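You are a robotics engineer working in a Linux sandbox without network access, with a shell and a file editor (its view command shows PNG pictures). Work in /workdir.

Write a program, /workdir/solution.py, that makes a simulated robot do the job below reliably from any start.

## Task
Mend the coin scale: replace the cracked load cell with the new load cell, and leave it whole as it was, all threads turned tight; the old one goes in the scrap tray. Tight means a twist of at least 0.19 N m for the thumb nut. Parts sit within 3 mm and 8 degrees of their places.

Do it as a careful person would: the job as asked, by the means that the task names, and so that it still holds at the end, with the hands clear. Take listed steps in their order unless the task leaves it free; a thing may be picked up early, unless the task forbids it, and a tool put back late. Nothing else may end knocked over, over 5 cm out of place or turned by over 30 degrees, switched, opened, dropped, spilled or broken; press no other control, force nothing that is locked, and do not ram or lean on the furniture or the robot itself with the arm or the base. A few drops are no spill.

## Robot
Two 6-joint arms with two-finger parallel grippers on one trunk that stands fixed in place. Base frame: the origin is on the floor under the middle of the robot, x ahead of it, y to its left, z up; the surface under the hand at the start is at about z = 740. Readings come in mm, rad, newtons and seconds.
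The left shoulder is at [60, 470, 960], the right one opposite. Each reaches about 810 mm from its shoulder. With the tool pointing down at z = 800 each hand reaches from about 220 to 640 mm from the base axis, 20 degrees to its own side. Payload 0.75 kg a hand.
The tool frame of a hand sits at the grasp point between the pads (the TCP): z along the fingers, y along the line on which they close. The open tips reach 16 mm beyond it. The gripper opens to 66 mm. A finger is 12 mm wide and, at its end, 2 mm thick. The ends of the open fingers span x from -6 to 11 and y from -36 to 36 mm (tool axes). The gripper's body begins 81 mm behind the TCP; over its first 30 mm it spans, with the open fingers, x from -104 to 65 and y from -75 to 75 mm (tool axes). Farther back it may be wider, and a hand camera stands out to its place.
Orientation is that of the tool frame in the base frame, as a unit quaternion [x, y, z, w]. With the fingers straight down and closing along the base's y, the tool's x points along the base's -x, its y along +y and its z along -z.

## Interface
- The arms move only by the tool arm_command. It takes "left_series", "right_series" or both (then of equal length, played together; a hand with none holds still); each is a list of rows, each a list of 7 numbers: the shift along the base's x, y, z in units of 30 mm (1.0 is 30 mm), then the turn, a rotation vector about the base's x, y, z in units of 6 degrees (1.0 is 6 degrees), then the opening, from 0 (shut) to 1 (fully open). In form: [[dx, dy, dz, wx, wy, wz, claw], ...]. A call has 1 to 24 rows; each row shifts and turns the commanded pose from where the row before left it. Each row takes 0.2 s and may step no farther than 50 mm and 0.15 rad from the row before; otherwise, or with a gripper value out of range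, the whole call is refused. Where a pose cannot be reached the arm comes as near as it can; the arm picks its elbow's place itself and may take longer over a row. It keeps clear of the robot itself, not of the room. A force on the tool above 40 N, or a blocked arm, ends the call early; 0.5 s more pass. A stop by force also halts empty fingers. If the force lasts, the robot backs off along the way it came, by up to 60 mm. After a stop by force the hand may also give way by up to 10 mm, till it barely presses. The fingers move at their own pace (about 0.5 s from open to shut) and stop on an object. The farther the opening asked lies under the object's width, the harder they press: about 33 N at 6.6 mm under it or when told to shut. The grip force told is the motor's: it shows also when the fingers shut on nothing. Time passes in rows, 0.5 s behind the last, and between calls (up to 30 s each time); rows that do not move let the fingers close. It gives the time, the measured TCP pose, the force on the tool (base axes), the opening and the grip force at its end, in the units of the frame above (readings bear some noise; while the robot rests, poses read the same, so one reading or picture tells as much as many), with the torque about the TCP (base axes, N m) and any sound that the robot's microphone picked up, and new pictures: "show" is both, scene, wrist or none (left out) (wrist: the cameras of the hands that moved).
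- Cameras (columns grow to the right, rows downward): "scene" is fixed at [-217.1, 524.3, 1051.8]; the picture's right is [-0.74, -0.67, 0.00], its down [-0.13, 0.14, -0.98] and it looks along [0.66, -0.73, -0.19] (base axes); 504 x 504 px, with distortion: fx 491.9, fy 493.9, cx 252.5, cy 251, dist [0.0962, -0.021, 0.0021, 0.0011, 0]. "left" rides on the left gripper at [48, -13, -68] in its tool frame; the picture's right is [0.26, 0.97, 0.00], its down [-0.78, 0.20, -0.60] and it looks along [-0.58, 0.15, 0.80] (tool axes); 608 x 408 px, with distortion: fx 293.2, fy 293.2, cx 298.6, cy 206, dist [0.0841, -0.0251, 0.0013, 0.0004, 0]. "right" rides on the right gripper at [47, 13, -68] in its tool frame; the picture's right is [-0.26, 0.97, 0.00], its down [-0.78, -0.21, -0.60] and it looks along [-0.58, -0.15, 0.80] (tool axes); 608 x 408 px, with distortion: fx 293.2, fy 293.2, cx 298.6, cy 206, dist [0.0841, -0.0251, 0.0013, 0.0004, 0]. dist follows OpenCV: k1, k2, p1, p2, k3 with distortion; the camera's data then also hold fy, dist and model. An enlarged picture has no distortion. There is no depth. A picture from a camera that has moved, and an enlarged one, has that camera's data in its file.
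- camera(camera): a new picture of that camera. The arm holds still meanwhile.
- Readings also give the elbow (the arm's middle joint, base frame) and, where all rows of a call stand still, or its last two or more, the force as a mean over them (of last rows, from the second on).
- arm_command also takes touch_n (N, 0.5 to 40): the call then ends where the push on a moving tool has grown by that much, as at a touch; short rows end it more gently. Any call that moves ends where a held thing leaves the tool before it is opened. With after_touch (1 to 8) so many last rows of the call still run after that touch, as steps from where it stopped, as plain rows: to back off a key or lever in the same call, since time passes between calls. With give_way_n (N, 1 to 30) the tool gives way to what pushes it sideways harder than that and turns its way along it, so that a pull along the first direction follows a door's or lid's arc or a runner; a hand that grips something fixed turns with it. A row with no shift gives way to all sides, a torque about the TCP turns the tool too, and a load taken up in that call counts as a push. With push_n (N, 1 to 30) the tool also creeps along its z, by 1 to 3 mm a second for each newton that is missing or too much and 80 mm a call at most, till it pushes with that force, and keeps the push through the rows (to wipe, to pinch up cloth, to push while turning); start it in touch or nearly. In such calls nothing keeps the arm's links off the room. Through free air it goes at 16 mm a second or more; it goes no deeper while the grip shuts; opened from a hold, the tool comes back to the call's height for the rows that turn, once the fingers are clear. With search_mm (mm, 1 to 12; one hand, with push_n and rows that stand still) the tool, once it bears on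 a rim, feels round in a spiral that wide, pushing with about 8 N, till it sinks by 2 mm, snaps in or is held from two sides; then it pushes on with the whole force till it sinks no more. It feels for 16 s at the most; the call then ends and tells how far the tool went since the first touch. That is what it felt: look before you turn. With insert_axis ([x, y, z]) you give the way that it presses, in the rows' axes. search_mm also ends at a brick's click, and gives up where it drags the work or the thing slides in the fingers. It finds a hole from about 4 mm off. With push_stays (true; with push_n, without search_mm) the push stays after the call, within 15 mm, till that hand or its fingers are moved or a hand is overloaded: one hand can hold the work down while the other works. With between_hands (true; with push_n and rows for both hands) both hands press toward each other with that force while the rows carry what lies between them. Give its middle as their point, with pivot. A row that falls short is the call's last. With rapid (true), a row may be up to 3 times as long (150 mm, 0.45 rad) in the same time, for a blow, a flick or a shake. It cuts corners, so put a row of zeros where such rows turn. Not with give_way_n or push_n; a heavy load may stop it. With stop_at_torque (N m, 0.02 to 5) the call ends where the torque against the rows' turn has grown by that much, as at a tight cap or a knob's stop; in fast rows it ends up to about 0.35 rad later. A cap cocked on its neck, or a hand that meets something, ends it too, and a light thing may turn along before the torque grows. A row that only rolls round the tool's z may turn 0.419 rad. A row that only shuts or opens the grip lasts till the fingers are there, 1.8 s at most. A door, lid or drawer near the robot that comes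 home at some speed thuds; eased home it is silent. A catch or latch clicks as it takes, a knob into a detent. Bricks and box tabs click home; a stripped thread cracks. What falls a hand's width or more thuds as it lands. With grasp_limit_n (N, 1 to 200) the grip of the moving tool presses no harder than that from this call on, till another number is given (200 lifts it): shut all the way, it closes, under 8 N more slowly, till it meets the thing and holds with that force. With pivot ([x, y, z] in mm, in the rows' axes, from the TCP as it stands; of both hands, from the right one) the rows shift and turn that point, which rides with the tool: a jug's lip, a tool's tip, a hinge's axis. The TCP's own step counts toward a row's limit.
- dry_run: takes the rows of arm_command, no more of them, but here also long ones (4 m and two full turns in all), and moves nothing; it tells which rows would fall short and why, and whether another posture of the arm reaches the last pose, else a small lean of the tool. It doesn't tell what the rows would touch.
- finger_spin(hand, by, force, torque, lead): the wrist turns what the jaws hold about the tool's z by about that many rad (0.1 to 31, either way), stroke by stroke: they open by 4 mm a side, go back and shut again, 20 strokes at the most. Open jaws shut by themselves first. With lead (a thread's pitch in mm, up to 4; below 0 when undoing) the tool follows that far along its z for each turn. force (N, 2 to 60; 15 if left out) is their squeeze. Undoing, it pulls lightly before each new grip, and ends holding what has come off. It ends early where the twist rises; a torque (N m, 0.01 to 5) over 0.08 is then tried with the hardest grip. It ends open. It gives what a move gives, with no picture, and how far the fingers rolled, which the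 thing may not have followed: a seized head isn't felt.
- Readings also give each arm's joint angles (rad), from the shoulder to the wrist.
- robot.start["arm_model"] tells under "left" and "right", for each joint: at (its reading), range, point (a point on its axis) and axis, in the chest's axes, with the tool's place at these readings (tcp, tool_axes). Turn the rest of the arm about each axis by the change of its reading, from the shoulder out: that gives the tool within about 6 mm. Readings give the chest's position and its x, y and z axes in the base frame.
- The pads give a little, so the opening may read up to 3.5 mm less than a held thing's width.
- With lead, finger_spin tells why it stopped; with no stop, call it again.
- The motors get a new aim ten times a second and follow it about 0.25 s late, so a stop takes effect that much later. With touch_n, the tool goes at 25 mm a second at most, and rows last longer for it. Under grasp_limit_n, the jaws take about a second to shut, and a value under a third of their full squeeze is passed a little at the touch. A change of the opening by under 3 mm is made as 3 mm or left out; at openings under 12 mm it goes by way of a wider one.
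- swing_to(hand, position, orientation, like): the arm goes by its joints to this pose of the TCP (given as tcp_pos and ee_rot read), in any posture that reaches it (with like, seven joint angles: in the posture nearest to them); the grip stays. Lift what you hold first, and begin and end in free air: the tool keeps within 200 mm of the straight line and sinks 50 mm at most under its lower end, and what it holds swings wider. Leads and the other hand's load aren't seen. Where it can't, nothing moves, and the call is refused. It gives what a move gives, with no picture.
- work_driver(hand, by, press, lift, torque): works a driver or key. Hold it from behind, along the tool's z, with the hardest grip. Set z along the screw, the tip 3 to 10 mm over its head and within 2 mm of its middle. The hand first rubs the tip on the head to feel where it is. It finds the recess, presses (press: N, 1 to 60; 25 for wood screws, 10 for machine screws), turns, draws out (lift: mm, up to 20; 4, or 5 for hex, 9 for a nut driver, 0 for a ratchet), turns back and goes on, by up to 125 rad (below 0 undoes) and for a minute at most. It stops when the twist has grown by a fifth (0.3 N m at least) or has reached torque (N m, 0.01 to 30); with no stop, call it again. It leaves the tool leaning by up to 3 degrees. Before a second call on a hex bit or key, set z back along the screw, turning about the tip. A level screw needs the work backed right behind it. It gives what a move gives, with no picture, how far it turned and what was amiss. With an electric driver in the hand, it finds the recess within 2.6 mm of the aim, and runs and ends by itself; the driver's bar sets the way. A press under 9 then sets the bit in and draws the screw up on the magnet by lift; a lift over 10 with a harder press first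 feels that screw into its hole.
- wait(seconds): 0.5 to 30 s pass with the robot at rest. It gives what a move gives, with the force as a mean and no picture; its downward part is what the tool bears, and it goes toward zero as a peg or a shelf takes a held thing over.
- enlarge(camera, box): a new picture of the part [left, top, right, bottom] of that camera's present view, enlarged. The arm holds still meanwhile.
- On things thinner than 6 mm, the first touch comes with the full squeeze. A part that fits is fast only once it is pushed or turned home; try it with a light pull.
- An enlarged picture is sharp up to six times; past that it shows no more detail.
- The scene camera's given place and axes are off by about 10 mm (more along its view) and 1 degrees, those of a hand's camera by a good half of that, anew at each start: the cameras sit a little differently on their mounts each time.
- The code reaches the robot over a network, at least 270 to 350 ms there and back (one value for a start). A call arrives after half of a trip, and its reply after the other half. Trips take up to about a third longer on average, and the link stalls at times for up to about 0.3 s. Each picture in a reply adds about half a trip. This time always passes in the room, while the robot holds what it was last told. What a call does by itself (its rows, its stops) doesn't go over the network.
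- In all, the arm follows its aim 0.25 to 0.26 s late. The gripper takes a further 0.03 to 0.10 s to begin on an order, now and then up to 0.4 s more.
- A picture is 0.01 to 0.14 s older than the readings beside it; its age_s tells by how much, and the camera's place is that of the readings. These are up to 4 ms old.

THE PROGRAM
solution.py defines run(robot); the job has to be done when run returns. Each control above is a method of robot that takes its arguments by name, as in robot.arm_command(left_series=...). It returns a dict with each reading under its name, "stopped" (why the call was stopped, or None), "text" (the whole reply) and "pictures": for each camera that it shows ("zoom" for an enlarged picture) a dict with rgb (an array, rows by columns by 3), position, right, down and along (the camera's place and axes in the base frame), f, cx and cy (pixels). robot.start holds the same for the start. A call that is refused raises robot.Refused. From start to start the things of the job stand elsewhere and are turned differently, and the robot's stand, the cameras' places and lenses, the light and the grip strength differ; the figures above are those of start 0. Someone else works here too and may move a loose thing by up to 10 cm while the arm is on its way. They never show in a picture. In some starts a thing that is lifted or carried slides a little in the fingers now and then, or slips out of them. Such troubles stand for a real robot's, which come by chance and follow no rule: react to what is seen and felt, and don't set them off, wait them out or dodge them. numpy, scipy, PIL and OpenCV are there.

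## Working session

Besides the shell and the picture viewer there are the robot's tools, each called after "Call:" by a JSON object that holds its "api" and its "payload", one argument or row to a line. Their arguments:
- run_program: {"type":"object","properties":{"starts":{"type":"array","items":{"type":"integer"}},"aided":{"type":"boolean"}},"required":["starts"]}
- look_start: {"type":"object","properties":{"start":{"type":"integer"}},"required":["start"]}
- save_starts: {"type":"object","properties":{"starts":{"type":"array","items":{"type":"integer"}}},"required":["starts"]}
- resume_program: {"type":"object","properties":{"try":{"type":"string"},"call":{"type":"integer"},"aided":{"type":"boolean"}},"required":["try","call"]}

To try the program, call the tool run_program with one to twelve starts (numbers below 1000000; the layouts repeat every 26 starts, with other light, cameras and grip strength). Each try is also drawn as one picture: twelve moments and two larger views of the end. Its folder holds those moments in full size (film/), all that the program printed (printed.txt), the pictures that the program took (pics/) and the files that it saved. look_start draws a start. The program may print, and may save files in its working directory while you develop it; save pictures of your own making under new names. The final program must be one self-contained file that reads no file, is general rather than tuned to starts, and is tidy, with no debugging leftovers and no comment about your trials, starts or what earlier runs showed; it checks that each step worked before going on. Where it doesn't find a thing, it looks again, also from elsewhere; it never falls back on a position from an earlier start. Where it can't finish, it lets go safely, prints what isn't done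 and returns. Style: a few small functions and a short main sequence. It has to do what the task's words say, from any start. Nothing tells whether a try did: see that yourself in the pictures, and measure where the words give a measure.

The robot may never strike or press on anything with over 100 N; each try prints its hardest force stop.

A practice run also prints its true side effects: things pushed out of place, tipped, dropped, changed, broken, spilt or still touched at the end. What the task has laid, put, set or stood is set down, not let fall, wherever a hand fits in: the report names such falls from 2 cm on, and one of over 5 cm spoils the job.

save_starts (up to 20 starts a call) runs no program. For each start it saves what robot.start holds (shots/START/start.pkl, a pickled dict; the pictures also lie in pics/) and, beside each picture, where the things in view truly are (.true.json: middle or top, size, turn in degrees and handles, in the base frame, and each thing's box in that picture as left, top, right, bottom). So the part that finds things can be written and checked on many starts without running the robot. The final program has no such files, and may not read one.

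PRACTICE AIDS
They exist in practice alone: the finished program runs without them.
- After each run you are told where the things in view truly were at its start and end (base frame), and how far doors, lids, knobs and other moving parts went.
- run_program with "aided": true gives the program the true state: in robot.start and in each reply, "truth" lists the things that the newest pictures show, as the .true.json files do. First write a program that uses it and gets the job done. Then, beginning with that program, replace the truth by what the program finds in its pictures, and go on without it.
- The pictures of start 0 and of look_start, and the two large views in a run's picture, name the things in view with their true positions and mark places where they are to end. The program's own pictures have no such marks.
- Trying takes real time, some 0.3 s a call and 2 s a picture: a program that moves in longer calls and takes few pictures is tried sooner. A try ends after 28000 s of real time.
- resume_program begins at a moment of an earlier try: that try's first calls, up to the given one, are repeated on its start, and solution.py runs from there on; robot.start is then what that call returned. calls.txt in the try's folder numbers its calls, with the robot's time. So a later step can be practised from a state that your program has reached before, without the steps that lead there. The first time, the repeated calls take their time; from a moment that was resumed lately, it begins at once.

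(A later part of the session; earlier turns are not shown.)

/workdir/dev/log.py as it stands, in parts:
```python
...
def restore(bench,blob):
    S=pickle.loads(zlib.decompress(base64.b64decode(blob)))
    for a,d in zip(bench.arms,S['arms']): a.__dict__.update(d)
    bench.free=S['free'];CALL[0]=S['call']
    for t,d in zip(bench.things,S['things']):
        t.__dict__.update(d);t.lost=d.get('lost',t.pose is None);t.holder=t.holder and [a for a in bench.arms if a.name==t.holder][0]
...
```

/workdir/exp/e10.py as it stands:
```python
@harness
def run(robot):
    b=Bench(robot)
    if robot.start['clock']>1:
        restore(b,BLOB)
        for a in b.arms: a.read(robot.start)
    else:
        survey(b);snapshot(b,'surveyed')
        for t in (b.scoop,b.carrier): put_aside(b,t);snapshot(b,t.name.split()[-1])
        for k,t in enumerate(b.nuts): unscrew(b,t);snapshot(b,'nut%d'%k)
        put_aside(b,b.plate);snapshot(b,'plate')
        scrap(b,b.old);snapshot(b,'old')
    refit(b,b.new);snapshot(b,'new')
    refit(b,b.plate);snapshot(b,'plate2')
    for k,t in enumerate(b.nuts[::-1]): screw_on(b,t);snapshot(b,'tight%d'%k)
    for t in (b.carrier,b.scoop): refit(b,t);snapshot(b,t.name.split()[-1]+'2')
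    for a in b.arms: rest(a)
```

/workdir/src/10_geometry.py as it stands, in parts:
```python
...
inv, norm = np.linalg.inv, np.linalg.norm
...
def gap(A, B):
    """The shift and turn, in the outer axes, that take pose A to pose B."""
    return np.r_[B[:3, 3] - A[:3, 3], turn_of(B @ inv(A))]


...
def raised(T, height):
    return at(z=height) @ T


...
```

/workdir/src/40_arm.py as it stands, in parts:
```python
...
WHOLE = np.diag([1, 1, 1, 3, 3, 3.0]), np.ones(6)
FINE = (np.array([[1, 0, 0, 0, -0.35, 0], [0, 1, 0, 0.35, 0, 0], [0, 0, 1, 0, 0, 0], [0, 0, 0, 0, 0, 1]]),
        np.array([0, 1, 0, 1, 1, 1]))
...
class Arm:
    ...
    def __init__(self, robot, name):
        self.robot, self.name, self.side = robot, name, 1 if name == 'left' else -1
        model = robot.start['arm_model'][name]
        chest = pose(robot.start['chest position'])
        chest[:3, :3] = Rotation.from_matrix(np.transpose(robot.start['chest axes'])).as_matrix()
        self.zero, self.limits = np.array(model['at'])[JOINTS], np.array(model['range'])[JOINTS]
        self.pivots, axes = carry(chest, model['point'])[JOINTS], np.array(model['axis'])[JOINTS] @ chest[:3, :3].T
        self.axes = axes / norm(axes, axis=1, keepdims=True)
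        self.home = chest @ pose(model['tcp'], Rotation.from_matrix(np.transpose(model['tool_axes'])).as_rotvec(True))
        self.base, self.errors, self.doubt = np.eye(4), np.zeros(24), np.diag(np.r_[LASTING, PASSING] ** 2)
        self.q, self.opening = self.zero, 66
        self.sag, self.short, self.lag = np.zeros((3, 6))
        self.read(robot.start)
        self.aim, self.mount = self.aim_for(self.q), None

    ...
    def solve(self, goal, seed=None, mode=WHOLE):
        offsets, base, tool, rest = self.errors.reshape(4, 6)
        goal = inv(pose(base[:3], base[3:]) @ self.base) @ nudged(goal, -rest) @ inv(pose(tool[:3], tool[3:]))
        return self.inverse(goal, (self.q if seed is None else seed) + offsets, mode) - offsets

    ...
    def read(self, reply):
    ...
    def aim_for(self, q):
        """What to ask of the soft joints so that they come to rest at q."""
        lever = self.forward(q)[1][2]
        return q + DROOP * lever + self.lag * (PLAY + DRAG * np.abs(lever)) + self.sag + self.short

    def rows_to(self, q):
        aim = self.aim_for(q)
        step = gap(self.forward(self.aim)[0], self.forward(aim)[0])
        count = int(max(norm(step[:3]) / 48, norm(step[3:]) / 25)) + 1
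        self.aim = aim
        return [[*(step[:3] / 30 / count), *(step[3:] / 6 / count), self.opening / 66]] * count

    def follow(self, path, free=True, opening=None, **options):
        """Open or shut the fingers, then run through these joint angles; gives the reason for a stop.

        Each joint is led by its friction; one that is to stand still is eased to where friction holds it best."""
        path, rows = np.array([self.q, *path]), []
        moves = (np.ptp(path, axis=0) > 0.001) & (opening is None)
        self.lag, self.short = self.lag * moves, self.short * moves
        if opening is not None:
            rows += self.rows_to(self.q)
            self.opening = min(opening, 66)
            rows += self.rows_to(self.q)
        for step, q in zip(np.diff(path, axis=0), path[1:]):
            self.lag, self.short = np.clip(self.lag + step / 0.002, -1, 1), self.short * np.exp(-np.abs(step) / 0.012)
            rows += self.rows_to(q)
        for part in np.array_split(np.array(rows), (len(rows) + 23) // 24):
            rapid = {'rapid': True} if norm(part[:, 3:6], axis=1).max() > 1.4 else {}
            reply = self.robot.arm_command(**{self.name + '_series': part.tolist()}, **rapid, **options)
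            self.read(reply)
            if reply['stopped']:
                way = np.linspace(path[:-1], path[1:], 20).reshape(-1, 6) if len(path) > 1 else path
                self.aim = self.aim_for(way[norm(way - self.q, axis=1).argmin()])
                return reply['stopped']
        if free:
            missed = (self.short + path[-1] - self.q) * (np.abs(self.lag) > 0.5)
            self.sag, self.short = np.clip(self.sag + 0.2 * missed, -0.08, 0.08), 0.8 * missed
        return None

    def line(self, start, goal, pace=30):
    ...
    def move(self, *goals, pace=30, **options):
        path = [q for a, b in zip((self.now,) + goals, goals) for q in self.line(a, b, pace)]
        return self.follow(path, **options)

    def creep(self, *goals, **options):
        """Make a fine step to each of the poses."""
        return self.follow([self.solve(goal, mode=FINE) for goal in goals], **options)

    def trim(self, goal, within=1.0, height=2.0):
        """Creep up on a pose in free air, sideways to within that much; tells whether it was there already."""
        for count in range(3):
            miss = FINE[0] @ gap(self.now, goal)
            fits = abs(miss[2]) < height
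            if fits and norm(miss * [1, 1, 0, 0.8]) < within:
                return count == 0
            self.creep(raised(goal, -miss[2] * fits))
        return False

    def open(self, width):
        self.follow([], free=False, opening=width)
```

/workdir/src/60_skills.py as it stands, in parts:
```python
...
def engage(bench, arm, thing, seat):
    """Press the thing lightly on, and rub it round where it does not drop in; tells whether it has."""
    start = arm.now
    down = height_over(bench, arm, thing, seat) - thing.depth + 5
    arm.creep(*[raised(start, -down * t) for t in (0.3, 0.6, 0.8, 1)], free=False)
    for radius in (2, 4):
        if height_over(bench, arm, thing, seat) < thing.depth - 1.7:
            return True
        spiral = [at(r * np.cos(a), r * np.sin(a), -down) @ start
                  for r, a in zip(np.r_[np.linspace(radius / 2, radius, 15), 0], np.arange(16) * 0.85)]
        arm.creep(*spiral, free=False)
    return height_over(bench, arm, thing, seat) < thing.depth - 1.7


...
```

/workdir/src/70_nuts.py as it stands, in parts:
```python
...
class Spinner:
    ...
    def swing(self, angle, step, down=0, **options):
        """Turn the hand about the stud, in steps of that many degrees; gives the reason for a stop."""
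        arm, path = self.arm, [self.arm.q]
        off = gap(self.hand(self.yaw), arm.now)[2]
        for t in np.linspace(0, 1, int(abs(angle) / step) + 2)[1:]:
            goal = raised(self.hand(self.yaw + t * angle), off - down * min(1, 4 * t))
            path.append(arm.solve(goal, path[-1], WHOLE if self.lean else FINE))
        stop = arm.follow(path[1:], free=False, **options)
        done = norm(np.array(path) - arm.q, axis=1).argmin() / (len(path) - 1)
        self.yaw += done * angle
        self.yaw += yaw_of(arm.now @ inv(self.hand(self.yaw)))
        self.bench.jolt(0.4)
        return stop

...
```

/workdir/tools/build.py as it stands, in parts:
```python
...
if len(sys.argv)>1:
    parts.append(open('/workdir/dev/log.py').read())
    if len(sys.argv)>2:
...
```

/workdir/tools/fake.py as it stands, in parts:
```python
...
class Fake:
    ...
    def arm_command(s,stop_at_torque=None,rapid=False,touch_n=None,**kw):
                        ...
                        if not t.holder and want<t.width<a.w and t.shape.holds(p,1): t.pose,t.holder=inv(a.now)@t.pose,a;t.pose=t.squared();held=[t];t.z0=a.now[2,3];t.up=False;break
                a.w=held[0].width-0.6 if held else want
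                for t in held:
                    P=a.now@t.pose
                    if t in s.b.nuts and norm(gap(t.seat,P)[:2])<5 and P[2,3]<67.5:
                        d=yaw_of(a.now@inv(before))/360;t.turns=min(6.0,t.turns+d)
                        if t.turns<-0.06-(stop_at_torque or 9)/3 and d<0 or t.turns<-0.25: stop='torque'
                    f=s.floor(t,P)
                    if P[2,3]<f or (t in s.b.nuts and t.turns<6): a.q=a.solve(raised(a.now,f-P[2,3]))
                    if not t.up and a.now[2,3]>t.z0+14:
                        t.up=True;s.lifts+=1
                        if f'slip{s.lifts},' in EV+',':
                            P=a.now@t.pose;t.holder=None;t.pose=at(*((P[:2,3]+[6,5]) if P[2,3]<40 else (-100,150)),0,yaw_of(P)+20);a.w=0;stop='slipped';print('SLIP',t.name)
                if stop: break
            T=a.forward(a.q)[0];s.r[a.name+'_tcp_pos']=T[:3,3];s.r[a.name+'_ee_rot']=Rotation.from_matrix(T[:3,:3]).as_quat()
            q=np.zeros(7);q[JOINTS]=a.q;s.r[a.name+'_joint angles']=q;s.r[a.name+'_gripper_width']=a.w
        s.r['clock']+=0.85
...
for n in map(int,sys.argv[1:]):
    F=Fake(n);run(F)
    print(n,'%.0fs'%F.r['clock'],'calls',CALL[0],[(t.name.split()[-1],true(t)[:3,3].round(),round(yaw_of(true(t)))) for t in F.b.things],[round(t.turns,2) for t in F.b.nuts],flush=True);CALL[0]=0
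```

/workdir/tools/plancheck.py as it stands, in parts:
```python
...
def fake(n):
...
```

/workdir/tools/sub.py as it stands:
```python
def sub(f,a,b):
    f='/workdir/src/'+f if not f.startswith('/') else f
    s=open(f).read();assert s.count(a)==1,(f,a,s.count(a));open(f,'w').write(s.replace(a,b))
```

```bash
cd /workdir && timeout 550 python3 tools/fake.py 2 >/dev/null & (timeout 550 python3 /workdir/tmp/fake2.py 3 > /dev/null; wait); sleep 20; cd /workdir; sed -n '/snapshot tight0/,$p' tmp/fake/log.txt | cut -c1-220 | head -24;grep ROUTE tmp/fake/log.txt | cut -c1-200; sed -n '/snapshot tight0/,$p' tmp/fake2/log.txt | cut -c1-220 | grep -v spot| head -44
```

```text
[18 49s] ROUTE coin scoop right lean 0 grip at [ -0.  -20.   29.9] x [-0. -1. -0.] from [  0.  -25.   61.9   0.    0.    0. ] to [-128.  -20.    0.    0.    0.    0.] whole
[31 70s] ROUTE scoop carrier right lean 0 grip at [-0.  -0.  21.9] x [-0. -1. -0.] from [  0. -25.  50.   0.   0.   0.] to [   4. -152.    0.    0.    0.    0.] whole
[202 476s] ROUTE clamp plate right lean 16 grip at [-3.31  0.   19.27] x [ 0.96 -0.    0.28] from [ 0. 72. 50.  0.  0.  0.] to [   4. -224.    0.    0.    0.    0.] whole
[216 501s] ROUTE cracked load cell right lean 8 grip at [ 0.   20.33 22.  ] x [-0.    0.99  0.14] from [ 0. 27. 28.  0.  0.  0.] to [-115. -250.    4.    0.    0.    0.] whole
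[231 532s] ROUTE new load cell left lean 0 grip at [-0.  22.  21.9] x [-0.  1. -0.] from [-14. 214.   0.   0.   0.  11.] to [-140.  112.    0.    0.    0.    0.] half
[245 561s] ROUTE new load cell right lean 8 grip at [ 0.   20.33 22.  ] x [-0.    0.99  0.14] from [-139.78  112.57    0.      0.      0.      0.04] to [ 0. 27. 28.  0.  0.  0.] whole
[268 599s] ROUTE clamp plate right lean 16 grip at [-3.31  0.   19.27] x [ 0.96 -0.    0.28] from [   3.39 -224.82    0.      0.      0.     -0.17] to [ 0. 72. 50.  0.  0.  0.] whole
[256 542s] === snapshot tight0
[256 542s] SPINNER left lean 0 span 320 middle 315
[257 545s] move left 9 to [-55.41 148.07  45.2 ] err [ 0.77  0.5   1.55 -0.07 -0.15  0.11] off [ -3. -12.  -2.   1.   0.   3.] F [-0.6  0.1 -0.7] M [-0.02  0.   -0.02] w 40.0  
[259 547s] move left 2 to [-55.41 148.07  34.2 ] err [ 0.75  0.51  0.24 -0.   -0.07  0.11] off [  2. -14.  -1.   1.   0.  -3.] F [-0.6  0.1 -0.7] M [-0.02  0.   -0.02] w 40.0  
[261 549s] move left 2 to [-55.41 148.07  20.4 ] err [ 0.7   0.55  0.67  0.01 -0.06  0.11] off [  5. -13.  -1.   1.  -1.  -3.] F [-0.6  0.1 -0.7] M [-0.02  0.   -0.02] w 40.0  
[262 550s] open left 0 -> 25.4 0.1 F [-0.6  0.1 -0.7] M [-0.02  0.   -0.02] at [-54.71 148.84  21.07]
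[263 552s] move left 4 to [-54.71 148.84  36.07] err [ 0.63 -0.46  1.25 -0.15 -0.2  -0.01] off [  1. -34. -12.   0.   2.  -1.] F [-0.6  0.1 -0.7] M [-0.02  0.   -0.02] w 25.4  
[265 555s] move left 9 to [-28.17  72.36 103.07] err [ 0.02 -1.74  2.89 -0.28 -0.27 -0.06] off [  4. -13.  -6.   1.   0.   3.] F [-0.6  0.1 -0.7] M [-0.02  0.   -0.02] w 25.4  
[267 558s] move left 4 to [-28.17  72.36  93.07] err [-0.9  -0.76 -0.07  0.03  0.02 -0.06] off [ -4. -15.  -2.  -0.  -0.  -1.] F [-0.6  0.1 -0.7] M [-0.02  0.   -0.02] w 25.4  
[269 560s] move left 1 to [-28.24  72.28  93.01] err [-0.03  0.11  0.    0.03  0.01 -0.04] off [  0. -29.  -8.  -1.  -0.   4.] F [-0.6  0.1 -0.7] M [-0.02  0.   -0.02] w 25.4  
[271 562s] OVER thumb nut depth 3 [-0.03  0.12  6.94  0.25 -0.21 -0.04]
[272 563s] move left 4 to [-28.18  72.3   84.07] err [-0.13  0.25  2.    0.03 -0.01 -0.01] off [  0. -12.  -7.   0.  -4.  -0.] F [-0.6  0.1 -0.7] M [-0.02  0.   -0.02] w 25.4  
[273 564s] OVER thumb nut depth 3 [-0.15  0.39  0.    0.53  0.03 -0.05]
[275 574s] move left 41 to [-27.99  71.85  83.08] err [ 1.25 -0.95  2.11 -0.14 -0.23 -0.08] off [  0. -15.  -1.   1.  -2.  -4.] F [-0.6  0.1 -0.7] M [-0.02  0.   -0.02] w 25.4  
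[275 574s] SWING -320 step 8 down 3.0 -> yaw 154.9 off [ 1.26 -1.1  -0.22  0.29 -0.19 -0.  ]
[276 578s] move left 14 to [-27.95  71.8   85.18] err [ 0.06 -0.03  0.01 -0.01 -0.02 -0.09] off [  0. -29.  -8.   1.   1.   6.] F [-0.6  0.1 -0.7] M [-0.02  0.   -0.02] w 38.0 {'opening': 38} 
[276 578s] SWING 320 step 24 down 0.0 -> yaw 474.9 off [ 0.11 -0.23 -0.21  0.55  0.14 -0.  ]
[277 579s] HEIGHT 5.11 True yaw 474.9109972970817
[278 580s] open left 0 -> 25.4 0.1 F [-0.6  0.1 -0.7] M [-0.02  0.   -0.02] at [-27.87  71.75  85.19]
[279 584s] move left 14 to [-27.92  71.79  82.69] err [ 1.12 -0.88  1.61 -0.12 -0.19 -0.02] off [  0. -16.  -2.   0.  -2.  -5.] F [-0.6  0.1 -0.7] M [-0.02  0.   -0.02] w 25.4 {'stop_at_torque': 0.3} 
[279 584s] SWING -320 step 24 down 2.5 -> yaw 155.0 off [ 1.2  -1.09 -0.21  0.49  0.04 -0.  ]
[280 588s] move left 14 to [-27.88  71.74  84.3 ] err [ 0.08 -0.22  0.01 -0.06 -0.02  0.03] off [  0. -28.  -7.  -0.   1.   4.] F [-0.6  0.1 -0.7] M [-0.02  0.   -0.02] w 38.0 {'opening': 38} 
[280 588s] SWING 320 step 24 down 0.0 -> yaw 475.0 off [ 0.2  -0.48 -0.2   0.68  0.32 -0.  ]
[281 589s] HEIGHT 4.22 True yaw 475.03090977737406
[282 590s] open left 0 -> 25.4 0.1 F [-0.6  0.1 -0.7] M [-0.02  0.   -0.02] at [-27.7   71.66  84.31]
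[283 594s] move left 14 to [-27.87  71.74  83.31] err [ 0.06  0.05  0.11  0.01 -0.02 -0.08] off [  0. -16.  -8.   0.   0.  -4.] F [-0.6  0.1 -0.7] M [-0.02  0.   -0.02] w 25.4 {'stop_at_torque': 0.3} 
[283 594s] SWING -320 step 24 down 1.0 -> yaw 154.9 off [ 0.19 -0.22 -0.2   0.76  0.35 -0.  ]
[284 598s] move left 14 to [-27.87  71.73  83.42] err [ 0.06  0.01 -0.    0.   -0.02 -0.08] off [  0. -29.  -7.   0.   0.   5.] F [-0.6  0.1 -0.7] M [-0.02  0.   -0.02] w 38.0 {'opening': 38} 
[284 598s] SWING 320 step 24 down 0.0 -> yaw 474.9 off [ 0.19 -0.26 -0.2   0.77  0.34 -0.  ]
[285 599s] HEIGHT 3.33 True yaw 474.9205324667901
[286 600s] open left 0 -> 25.4 0.1 F [-0.6  0.1 -0.7] M [-0.02  0.   -0.02] at [-27.78  71.7   83.42]
[287 604s] move left 14 to [-27.86  71.73  82.42] err [ 0.22 -0.03  0.11  0.01 -0.04 -0.07] off [  0. -16.  -7.   0.  -0.  -4.] F [-0.6  0.1 -0.7] M [-0.02  0.   -0.02] w 25.4 {'stop_at_torque': 0.3} 
[287 604s] SWING -320 step 24 down 1.0 -> yaw 154.9 off [ 0.35 -0.3  -0.2   0.79  0.35  0.  ]
[288 608s] move left 14 to [-27.86  71.72  82.53] err [ 0.02 -0.01  0.   -0.   -0.01  0.05] off [  0. -29.  -7.   0.   0.   3.] F [-0.6  0.1 -0.7] M [-0.02  0.   -0.02] w 38.0 {'opening': 38} 
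[288 608s] SWING 320 step 24 down 0.0 -> yaw 475.0 off [ 0.16 -0.29 -0.2   0.8   0.4   0.  ]
[289 609s] HEIGHT 2.44 True yaw 475.049518045884
[290 610s] open left 0 -> 25.4 0.1 F [-0.6  0.1 -0.7] M [-0.02  0.   -0.02] at [-27.95  71.78  82.54]
[291 613s] move left 14 to [-27.85  71.71  81.54] err [ 0.39 -0.12  0.11 -0.03 -0.11 -0.  ] off [  0. -16.  -7.   0.   1.  -5.] F [-0.6  0.1 -0.7] M [-0.02  0.   -0.02] w 25.4 {'stop_at_torque': 0.3} 
[291 613s] SWING -320 step 24 down 1.0 -> yaw 155.0 off [ 0.54 -0.4  -0.2   0.79  0.33  0.  ]
[292 618s] move left 14 to [-27.85  71.71  81.65] err [-0.05 -0.05  0.   -0.02  0.01 -0.08] off [  0. -29.  -7.   0.   0.   6.] F [-0.6  0.1 -0.7] M [-0.02  0.   -0.02] w 38.0 {'opening': 38} 
[292 618s] SWING 320 step 24 down 0.0 -> yaw 474.9 off [ 0.1  -0.35 -0.19  0.82  0.45 -0.  ]
[293 618s] HEIGHT 1.56 True yaw 474.9158129344115
[294 620s] open left 0 -> 25.4 0.1 F [-0.6  0.1 -0.7] M [-0.02  0.   -0.02] at [-27.74  71.68  81.65]
[296 630s] move left 41 to [-27.84  71.7   80.65] err [ 0.28 -0.04  0.11  0.02 -0.04 -0.19] off [  0. -17.  -6.   1.  -0.  -2.] F [-0.6  0.1 -0.7] M [-0.02  0.   -0.02] w 25.4 {'stop_at_torque': 0.15} 
```

```bash
cd /workdir; sed -n '/snapshot tight0/,$p' tmp/fake/log.txt | cut -c1-220 | head -24; echo; sed -n '/snapshot tight0/,$p' tmp/fake2/log.txt | cut -c1-220 | grep -v spot| tail -n +45 | head -20
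```

```text
[296 630s] SWING -320 step 8 down 1.0 -> yaw 154.8 off [ 0.44 -0.34 -0.2   0.87  0.41 -0.  ]
[297 634s] move left 14 to [-27.83  71.69  80.76] err [-0.15 -0.27 -0.   -0.08  0.04  0.1 ] off [  0. -29.  -7.  -1.   1.   3.] F [-0.6  0.1 -0.7] M [-0.02  0.   -0.02] w 38.0 {'opening': 38} 
[297 634s] SWING 320 step 24 down 0.0 -> yaw 475.1 off [ 0.02 -0.58 -0.2   0.81  0.53 -0.  ]
[298 635s] HEIGHT 0.67 True yaw 475.10288031970316
[299 636s] open left 0 -> 25.4 0.1 F [-0.6  0.1 -0.7] M [-0.02  0.   -0.02] at [-27.79  71.23  80.76]
[301 645s] arm_command {'stop_at_torque': 0.15} -> 
[301 645s] move left 41 to [-27.82  71.69  79.76] err [ 0.42  0.05  0.22  0.35 -0.71 39.05] off [  0. -16.  -6.   1.  -0.  -6.] F [-0.6  0.1 -0.7] M [-0.02  0.   -0.02] w 25.4 {'stop_at_torque': 0.15} torque
[301 645s] SWING -320 step 8 down 1.0 -> yaw 194.1 off [ 0.6  -0.27 -0.09  0.93  0.42 -0.  ]
[302 648s] move left 12 to [-27.81  71.67  79.98] err [-0.15 -0.18  0.   -0.05  0.04  0.01] off [  0. -29.  -7.  -0.   1.   4.] F [-0.6  0.1 -0.7] M [-0.02  0.   -0.02] w 38.0 {'opening': 38} 
[302 648s] SWING 281 step 24 down 0.0 -> yaw 475.0 off [ 0.04 -0.51 -0.09  0.89  0.58  0.  ]
[303 649s] HEIGHT -0.11 True yaw 475.010161758255
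[304 650s] open left 0 -> 25.4 0.1 F [-0.6  0.1 -0.7] M [-0.02  0.   -0.02] at [-28.03  71.61  79.98]
[305 653s] arm_command {'stop_at_torque': 0.3} -> 
[305 653s] move left 14 to [-27.81  71.66  78.98] err [ 0.43 -0.26  0.95  0.13 -0.48 22.7 ] off [  0. -15.  -6.  -0.  -0.  -5.] F [-0.6  0.1 -0.7] M [-0.02  0.   -0.02] w 25.4 {'stop_at_torque': 0.3} torque
[305 653s] SWING -40 step 3 down 1.0 -> yaw 457.7 off [ 0.62 -0.6   0.65  0.91  0.45  0.  ]
[306 654s] move left 3 to [-28.    72.    99.29] err [-0.46 -0.09 -0.85  0.1   0.06  0.04] off [ -6. -43.  -2.   1.   0.  -7.] F [-0.6  0.1 -0.7] M [-0.02  0.   -0.02] w 38.0 {'opening': 38} 
[307 655s] HEIGHT -0.16 True yaw 457.7013021605033
[307 655s] === snapshot tight1
[307 655s] ROUTE scoop carrier left lean 16 grip at [-0.    3.31 23.45] x [-0.    0.96 -0.28] from [  4.08 148.61   0.     0.     0.    -0.03] to [  1.46 -25.54  50.     0.     0.     0.04] whole
[309 663s] move left 32 to [  4.08 151.91  53.05] err [0.34 0.8  0.41 0.05 0.06 0.13] off [ -3. -14.  -1.   2.  -2.  -7.] F [-0.6  0.1 -0.7] M [-0.02  0.   -0.02] w 44.0  
```

```bash
cd /workdir; pkill -f fake; python3 - <<'E'
exec(open('/workdir/tools/sub.py').read())
sub('/workdir/tools/fake.py',"    F=Fake(n);run(F)","    rng=np.random.default_rng(n+100*int(os.environ.get('SEED',0)));_f=open(f'log_{n}.txt','w');F=Fake(n);run(F)")
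E
cat > tools/fakes.sh <<'E'
#!/bin/bash
cd /workdir; export OMP_NUM_THREADS=1 OPENBLAS_NUM_THREADS=1
printf '%s\n' "$@" | timeout 570 xargs -P2 -n1 python3 tools/fake.py 2>&1 | sed 's/array//g;s/np.float64//g;s/  */ /g' | grep -v '^$'
E
chmod +x tools/fakes.sh; time tools/fakes.sh 2 3 4 12 21 22
```

```text
3 712s calls 340 [('cell', ([-115., -250., 4.]), 0), ('cell', ([ 0., 27., 28.]), 0), ('plate', ([-1., 72., 50.]), 0), ('nut', ([-28., 72., 59.]), -178), ('nut', ([28., 72., 59.]), -179), ('carrier', ([ -1., -26., 50.]), 0), ('scoop', ([ -1., -25., 62.]), 0), ('tray', ([-115., -250., 0.]), 0)] [(-0.16), (-0.16)]
Traceback (most recent call last):
 File "solution.py", line 1312, in run
 File "solution.py", line 1347, in run
 File "solution.py", line 1241, in screw_on
 File "solution.py", line 1190, in do_up
 File "solution.py", line 945, in check_grip
Trouble: the fingers do not hold the thumb nut
2 871s calls 409 [('cell', ([-115., -250., 4.]), 0), ('cell', ([-0., 26., 28.]), 0), ('plate', ([ 1., 73., 50.]), 0), ('nut', ([-105., -116., 0.]), 75), ('nut', ([28., 72., 59.]), -176), ('carrier', ([ 3., -152., 0.]), 0), ('scoop', ([-128., -20., 0.]), 0), ('tray', ([-115., -250., 0.]), 0)] [6.0, (-0.13)]
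12 708s calls 340 [('cell', ([-116., -250., 4.]), 0), ('cell', ([-0., 27., 28.]), 0), ('plate', ([ 0., 72., 50.]), 0), ('nut', ([-28., 72., 59.]), -179), ('nut', ([28., 72., 59.]), -178), ('carrier', ([ -0., -25., 50.]), 0), ('scoop', ([ -1., -25., 62.]), 0), ('tray', ([-115., -250., 0.]), 0)] [(-0.16), (-0.16)]
Traceback (most recent call last):
 File "solution.py", line 1312, in run
 File "solution.py", line 1347, in run
 File "solution.py", line 1241, in screw_on
 File "solution.py", line 1190, in do_up
 File "solution.py", line 945, in check_grip
Trouble: the fingers do not hold the thumb nut
4 888s calls 420 [('cell', ([-116., -251., 4.]), 0), ('cell', ([-0., 27., 28.]), 0), ('plate', ([ 0., 72., 50.]), 0), ('nut', ([-104., -116., 0.]), 134), ('nut', ([28., 72., 59.]), 144), ('carrier', ([ 4., -152., 0.]), 0), ('scoop', ([-128., -20., 0.]), 0), ('tray', ([-115., -250., 0.]), 0)] [6.0, (-0.13)]
FALL thumb nut 3.820088457803319
FALL thumb nut 28.906603241800283
Traceback (most recent call last):
 File "solution.py", line 1312, in run
 File "solution.py", line 1347, in run
 File "solution.py", line 1241, in screw_on
 File "solution.py", line 1190, in do_up
 File "solution.py", line 945, in check_grip
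Trouble: the fingers do not hold the thumb nut
22 493s calls 251 [('cell', ([-115., -250., 4.]), 0), ('cell', ([ 0., 26., 28.]), 0), ('plate', ([-1., 73., 50.]), 0), ('nut', ([-56., 148., 0.]), -119), ('nut', ([28., 72., 64.]), -80), ('carrier', ([ 5., 148., 0.]), 0), ('scoop', ([-129., 52., 0.]), 0), ('tray', ([-115., -250., 0.]), 0)] [6.0, (5.47)]
FALL thumb nut 28.306411279841896
Traceback (most recent call last):
 File "solution.py", line 1312, in run
 File "solution.py", line 1347, in run
 File "solution.py", line 1241, in screw_on
 File "solution.py", line 1187, in do_up
 File "solution.py", line 1145, in regrip
 File "solution.py", line 1135, in measure
Trouble: the thumb nut is not on its stud
21 585s calls 284 [('cell', ([-116., -250., 4.]), 0), ('cell', ([-0., 27., 28.]), 0), ('plate', ([ 0., 72., 50.]), 0), ('nut', ([-35., 80., 0.]), -80), ('nut', ([28., 72., 59.]), -178), ('carrier', ([ 4., 148., 0.]), 0), ('scoop', ([-128., 100., 0.]), 0), ('tray', ([-115., -250., 0.]), 0)] [(6.0), (-0.16)]
real	0m30.299s
user	0m58.784s
sys	0m0.587s
```

```bash
cd /workdir; tail -n 30 tmp/fake/log_2.txt | cut -c1-220 | head -22; echo;  tail -n 30 tmp/fake/log_21.txt | cut -c1-220 | head -20
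```

```text
[396 851s] HEIGHT 0.25 True yaw 439.9336762563705
[397 852s] open right 0 -> 25.4 0.0 F [-0.3 -0.3  0.4] M [-0.04  0.03  0.02] at [27.39 67.94 81.17]
[398 856s] move right 12 to [23.96 72.71 80.17] err [-0.65  0.89  0.75  0.1  -0.03  0.06] off [  4. -16. -16.  -2.   1.   3.] F [-0.3 -0.3  0.4] M [-0.04  0.03  0.02] w 25.4 {'stop_at_torque': 0.15} 
[398 856s] SWING -90 step 8 down 1.0 -> yaw 350.1 off [-0.65  0.89 -0.44  0.1  -0.03  0.  ]
[399 859s] move right 8 to [27.29 67.96 80.92] err [-1.06  1.05  1.17  0.09  0.06  0.14] off [ -7. -16. -16.  -0.  -1.  -4.] F [-0.3 -0.3  0.4] M [-0.04  0.03  0.02] w 38.0 {'opening': 38} 
[399 859s] SWING 90 step 12 down 0.0 -> yaw 440.1 off [-1.07  1.05  0.73  0.09  0.06 -0.  ]
[400 859s]   spot thumb nut True
[400 859s] HEIGHT -0.00 True yaw 440.14319045119885
[401 861s] move right 1 to [27.22 68.03 82.1 ] err [ 0.15 -0.08 -0.31 -0.04 -0.07  0.1 ] off [ -0. -38.  -9.  -0.   1.   6.] F [-0.3 -0.3  0.4] M [-0.04  0.03  0.02] w 38.0  
[402 862s] open right 0 -> 25.4 0.0 F [-0.3 -0.3  0.4] M [-0.04  0.03  0.02] at [27.46 68.01 81.82]
[403 864s] arm_command {'stop_at_torque': 0.15} -> 
[403 864s] move right 12 to [23.96 72.71 80.82] err [ 0.57 -1.72  0.84  0.13 -0.26 45.07] off [  3. -17. -16.  -1.   5.   4.] F [-0.3 -0.3  0.4] M [-0.04  0.03  0.02] w 25.4 {'stop_at_torque': 0.15} torque
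[403 864s] SWING -90 step 8 down 1.0 -> yaw 395.1 off [-0.12  1.35  0.55  0.22 -0.18 -0.  ]
[404 866s] move right 4 to [27.29 67.96 81.66] err [ 1.22  0.65  7.64  0.71  0.02 -0.04] off [ -2. -11.  -7.  -9.  -9.  -2.] F [-0.3 -0.3  0.4] M [-0.04  0.03  0.02] w 38.0 {'opening': 38} 
[404 866s] SWING 45 step 12 down 0.0 -> yaw 440.0 off [ 1.22  0.65  8.19  0.71  0.02 -0.  ]
[405 867s]   spot thumb nut True
[405 867s] HEIGHT -0.13 True yaw 439.9558359628811
[406 868s] move right 1 to [27.47 67.85 80.99] err [-0.82  1.42  6.52  0.47  0.16  0.11] off [ -0. -10.  -4.  -7. -10.  -4.] F [-0.3 -0.3  0.4] M [-0.04  0.03  0.02] w 38.0  
[407 869s] move right 1 to [27.5  67.87 80.99] err [-1.08  1.3   4.07  0.39  0.27  0.15] off [ -0. -10.  -4.  -9.  -9.   2.] F [-0.3 -0.3  0.4] M [-0.04  0.03  0.02] w 38.0  
[408 870s] move right 1 to [27.52 67.89 80.99] err [-0.41  1.14  2.64  0.34  0.11  0.06] off [ -0. -10.  -5. -12. -11.   6.] F [-0.3 -0.3  0.4] M [-0.04  0.03  0.02] w 38.0  
[409 871s] open right 0 -> 0.0 0.0 F [-0.3 -0.3  0.4] M [-0.04  0.03  0.02] at [26.72 69.97 85.55]
[409 871s] Traceback (most recent call last):

[269 559s] move left 1 to [-29.    73.1   91.93] err [-3.09  2.88 -7.04  0.5   0.56  0.02] off [  0. -63. -28.  -1.  41.  -2.] F [0.2 0.7 0.9] M [-0.04 -0.02  0.02] w 25.4  
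[270 560s]   spot thumb nut True
[271 561s] move left 1 to [-29.17  73.27  91.93] err [-2.74  3.32 -7.05  0.61  0.44 -0.05] off [  0. -64. -28.   2.  41.  -2.] F [0.2 0.7 0.9] M [-0.04 -0.02  0.02] w 25.4  
[272 562s] move left 1 to [-29.35  73.45  91.93] err [-3.25  2.98 -7.07  0.47  0.54  0.03] off [  0. -65. -30.  -0.  44.  -2.] F [0.2 0.7 0.9] M [-0.04 -0.02  0.02] w 25.4  
[273 563s] move left 1 to [-29.54  73.64  91.93] err [ -3.5    3.46 -72.09   0.66   0.67   0.01] off [   0. -181.  -59.   -1.  187.   -2.] F [0.2 0.7 0.9] M [-0.04 -0.02  0.02] w 25.4  
[274 564s]   spot thumb nut True
[275 565s] move left 1 to [-30.06  74.15  91.93] err [ -5.77   5.69 -72.16   0.83   0.85   0.  ] off [   0. -200.  -70.   -1.  218.   -1.] F [0.2 0.7 0.9] M [-0.04 -0.02  0.02] w 25.4  
[276 566s] move left 1 to [-30.72  74.8   91.93] err [ -6.21   6.15 -72.33   0.48   0.49  -0.01] off [   0. -222.  -80.   -1.  251.   -1.] F [0.2 0.7 0.9] M [-0.04 -0.02  0.02] w 25.4  
[277 567s] move left 1 to [-31.53  75.61  91.93] err [ -5.4    5.23 -72.62   0.     0.04  -0.01] off [   0. -240.  -82.   -1.  269.    0.] F [0.2 0.7 0.9] M [-0.04 -0.02  0.02] w 25.4  
[278 568s]   spot thumb nut True
[278 568s] OVER thumb nut depth 3 [ -5.48   5.29 -65.    -9.7   -9.75  -0.  ]
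[279 570s] move left 4 to [-37.23  81.14  82.3 ] err [ -5.35   5.21 -63.09   0.11   0.1   -0.12] off [   0. -228.  -70.   -2.  244.    2.] F [0.2 0.7 0.9] M [-0.04 -0.02  0.02] w 25.4  
[280 570s]   spot thumb nut True
[280 570s] OVER thumb nut depth 3 [-10.88  10.54 -65.   -10.45 -10.49  -0.13]
[282 581s] move left 41 to [-32.71  76.71  16.21] err [-4.24  4.44  2.75  1.22  1.18  0.04] off [  0. -83. -15.   1.  41.  -8.] F [0.2 0.7 0.9] M [-0.04 -0.02  0.02] w 25.4  
[282 581s] SWING -320 step 8 down 3.0 -> yaw 155.0 off [ -8.96   9.15 -66.44 -12.23 -12.3   -0.  ]
[283 585s] move left 14 to [-32.76  76.74  18.96] err [-1.95  1.68 31.07  0.3   0.44  0.12] off [  0. -24. -11.  -1.  -0.   2.] F [0.2 0.7 0.9] M [-0.04 -0.02  0.02] w 38.0 {'opening': 38} 
[283 585s] SWING 320 step 24 down 0.0 -> yaw 475.1 off [ -6.7    6.42 -35.36 -13.2  -13.17  -0.  ]
[284 585s]   spot thumb nut False
[284 585s] HEIGHT 6.00 False yaw 475.13724448718165
```

```bash
cd /workdir; python3 - <<'E'
exec(open('/workdir/tools/sub.py').read())
f='40_arm.py'
sub(f,"        self.q, self.opening = self.zero, 66\n","        self.q, self.opening, self.unsure = self.zero, 66, 0.7\n")
sub(f,'''        for step, q in zip(np.diff(path, axis=0), path[1:]):
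            self.lag, self.short = np.clip(self.lag + step / 0.002, -1, 1), self.short * np.exp(-np.abs(step) / 0.012)
            rows += self.rows_to(q)
''','''        aims = [self.aim]
        for step, q in zip(np.diff(path, axis=0), path[1:]):
            self.lag, self.short = np.clip(self.lag + step / 0.002, -1, 1), self.short * np.exp(-np.abs(step) / 0.012)
            rows += self.rows_to(q)
            aims.append(self.aim)
''')
sub(f,'''                way = np.linspace(path[:-1], path[1:], 20).reshape(-1, 6) if len(path) > 1 else path
                self.aim = self.aim_for(way[norm(way - self.q, axis=1).argmin()])
                return reply['stopped']
        if free:
            missed = (self.short + path[-1] - self.q) * (np.abs(self.lag) > 0.5)
            self.sag, self.short = np.clip(self.sag + 0.2 * missed, -0.08, 0.08), 0.8 * missed
        return None
''','''                way, aims = (np.linspace([p[0], *p[:-1]], p, 20).reshape(-1, 6) for p in (path, aims))
                self.aim, self.unsure = aims[norm(way - self.q, axis=1).argmin()], 0.7
                return reply['stopped']
        if free:
            self.adapt((self.short + path[-1] - self.q) * (np.abs(self.lag) > 0.5))
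        return None

    def adapt(self, missed):
        """Share out what the joints missed by: to the aim, which a stop leaves unsure, to the sag, to this move."""
        self.aim, missed = self.aim - self.unsure * missed, (1 - self.unsure) * missed
        self.sag, self.short = np.clip(self.sag + 0.2 * missed, -0.04, 0.04), np.clip(0.8 * missed, -0.012, 0.012)
        self.unsure *= 0.6
''')
sub(f,'''            self.creep(raised(goal, -miss[2] * fits))
''','''            leaning = norm(gap(self.now, goal)[3:5]) > 1.5
            self.follow([self.solve(raised(goal, -miss[2] * fits), mode=WHOLE if leaning else FINE)])
''')
sub(f,'''    def creep(self, *goals, **options):
        """Make a fine step to each of the poses."""
        return self.follow([self.solve(goal, mode=FINE) for goal in goals], **options)
''','''    def press(self, goals):
        """Make a fine step to each of these poses, which the held thing may be kept from."""
        return self.follow([self.solve(goal, mode=FINE) for goal in goals], free=False)
''')
sub('60_skills.py',"arm.creep(*[raised(start, -down * t) for t in (0.3, 0.6, 0.8, 1)], free=False)","arm.press(raised(start, -down * t) for t in (0.3, 0.6, 0.8, 1))")
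sub('60_skills.py',"arm.creep(*spiral, free=False)","arm.press(spiral)")
sub('70_nuts.py',"stop = arm.follow(path[1:], free=False, **options)","stop = arm.follow(path[1:], free=bool(options.get('opening')), **options)")
sub('/workdir/tools/fake.py',"(t in s.b.nuts and t.turns<6)","(t in s.b.nuts and t.turns<5.9)")
s=open('/workdir/dev/log.py').read().replace("for a,d in zip(bench.arms,S['arms']): a.__dict__.update(d)","for a,d in zip(bench.arms,S['arms']):\n        a.__dict__.update(d)\n        if 'short' not in d: a.lag=np.sign(a.lag);a.sag=np.zeros(6)")
open('/workdir/dev/log.py','w').write(s)
E
python3 tools/build.py exp/e10.py 018_start13 pins; tools/fakes.sh 0 1 2 3 4 5 6 7 8 9 10 11 12 13 14 15 16 17 18 19 20 21 22 23 24 25 | cut -c1-150
```

```text
resume at call 293
1 727s calls 352 [('cell', ([-115., -251., 4.]), 0), ('cell', ([-0., 27., 28.]), 0), ('plate', ([-1., 73., 50.]), 0), ('nut', ([-28., 72., 59.]), -178
0 902s calls 418 [('cell', ([-116., -251., 4.]), 0), ('cell', ([ 0., 27., 28.]), 0), ('plate', ([ 0., 71., 50.]), 0), ('nut', ([-28., 72., 59.]), -117
3 712s calls 340 [('cell', ([-116., -250., 4.]), 0), ('cell', ([ 1., 26., 28.]), 0), ('plate', ([ 0., 73., 50.]), 0), ('nut', ([-28., 72., 59.]), -178
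2 1112s calls 523 [('cell', ([-116., -250., 4.]), 0), ('cell', ([-0., 26., 28.]), 0), ('plate', ([-0., 72., 50.]), 0), ('nut', ([-28., 72., 59.]), 96)
4 1121s calls 527 [('cell', ([-114., -250., 4.]), 0), ('cell', ([-0., 27., 28.]), 0), ('plate', ([-1., 71., 50.]), 0), ('nut', ([-28., 72., 59.]), 14)
5 901s calls 412 [('cell', ([-116., -251., 4.]), 0), ('cell', ([-0., 27., 28.]), 0), ('plate', ([-0., 72., 50.]), 0), ('nut', ([-28., 72., 59.]), -178
7 908s calls 420 [('cell', ([-116., -249., 4.]), 0), ('cell', ([ 0., 27., 28.]), 0), ('plate', ([-1., 73., 50.]), 0), ('nut', ([-28., 72., 59.]), -98)
6 1156s calls 542 [('cell', ([-116., -251., 4.]), 0), ('cell', ([-0., 26., 28.]), 0), ('plate', ([ 0., 72., 50.]), 0), ('nut', ([-28., 72., 59.]), 101
9 906s calls 418 [('cell', ([-115., -251., 4.]), 0), ('cell', ([-0., 27., 28.]), 0), ('plate', ([-0., 73., 50.]), 0), ('nut', ([-28., 72., 59.]), 162)
8 1181s calls 553 [('cell', ([-115., -250., 4.]), 0), ('cell', ([ 0., 27., 28.]), 0), ('plate', ([-0., 72., 50.]), 0), ('nut', ([-28., 72., 59.]), 101
11 895s calls 411 [('cell', ([-116., -250., 4.]), 0), ('cell', ([-0., 26., 28.]), 0), ('plate', ([-0., 72., 50.]), 0), ('nut', ([-28., 72., 59.]), -13
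10 1138s calls 524 [('cell', ([-115., -250., 4.]), 0), ('cell', ([-0., 27., 28.]), 0), ('plate', ([ 1., 71., 50.]), 0), ('nut', ([-28., 72., 59.]), 10
12 714s calls 346 [('cell', ([-116., -251., 4.]), 0), ('cell', ([-0., 27., 28.]), 0), ('plate', ([-0., 72., 50.]), 0), ('nut', ([-28., 72., 59.]), -17
13 714s calls 353 [('cell', ([-115., -250., 4.]), 0), ('cell', ([-1., 27., 28.]), 0), ('plate', ([ 0., 72., 50.]), 0), ('nut', ([-28., 72., 59.]), -17
14 900s calls 416 [('cell', ([-116., -250., 4.]), 0), ('cell', ([-0., 26., 28.]), 0), ('plate', ([-1., 72., 50.]), 0), ('nut', ([-28., 72., 59.]), -11
15 904s calls 420 [('cell', ([-116., -250., 4.]), 0), ('cell', ([-1., 27., 28.]), 0), ('plate', ([ 1., 72., 50.]), 0), ('nut', ([-28., 72., 59.]), -11
16 884s calls 404 [('cell', ([-116., -250., 4.]), 0), ('cell', ([-0., 28., 28.]), 0), ('plate', ([ 1., 72., 50.]), 0), ('nut', ([-28., 72., 59.]), -11
18 898s calls 412 [('cell', ([-116., -250., 4.]), 0), ('cell', ([ 0., 27., 28.]), 0), ('plate', ([-0., 71., 50.]), 0), ('nut', ([-28., 72., 59.]), -13
17 1181s calls 552 [('cell', ([-115., -250., 4.]), 0), ('cell', ([ 1., 27., 28.]), 0), ('plate', ([ 0., 73., 50.]), 0), ('nut', ([-28., 72., 59.]), 10
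19 1118s calls 524 [('cell', ([-114., -250., 4.]), 0), ('cell', ([ 0., 27., 28.]), 0), ('plate', ([ 0., 72., 50.]), 0), ('nut', ([-28., 72., 59.]), 75
20 1143s calls 531 [('cell', ([-116., -251., 4.]), 0), ('cell', ([ 0., 28., 28.]), 0), ('plate', ([ 0., 72., 50.]), 0), ('nut', ([-28., 72., 59.]), 10
21 714s calls 343 [('cell', ([-115., -251., 4.]), 0), ('cell', ([ 1., 25., 28.]), 0), ('plate', ([-0., 73., 50.]), 0), ('nut', ([-28., 72., 59.]), -17
22 727s calls 357 [('cell', ([-115., -250., 4.]), 0), ('cell', ([-0., 27., 28.]), 0), ('plate', ([-1., 73., 50.]), 0), ('nut', ([-28., 72., 59.]), -18
23 902s calls 418 [('cell', ([-116., -250., 4.]), 0), ('cell', ([-1., 27., 28.]), 0), ('plate', ([-0., 72., 50.]), 0), ('nut', ([-28., 72., 59.]), -11
24 884s calls 401 [('cell', ([-116., -249., 4.]), 0), ('cell', ([ 1., 27., 28.]), 0), ('plate', ([-0., 72., 50.]), 0), ('nut', ([-28., 72., 59.]), -11
25 890s calls 408 [('cell', ([-114., -250., 4.]), 0), ('cell', ([-0., 27., 28.]), 0), ('plate', ([ 0., 72., 50.]), 0), ('nut', ([-28., 72., 59.]), -11
```

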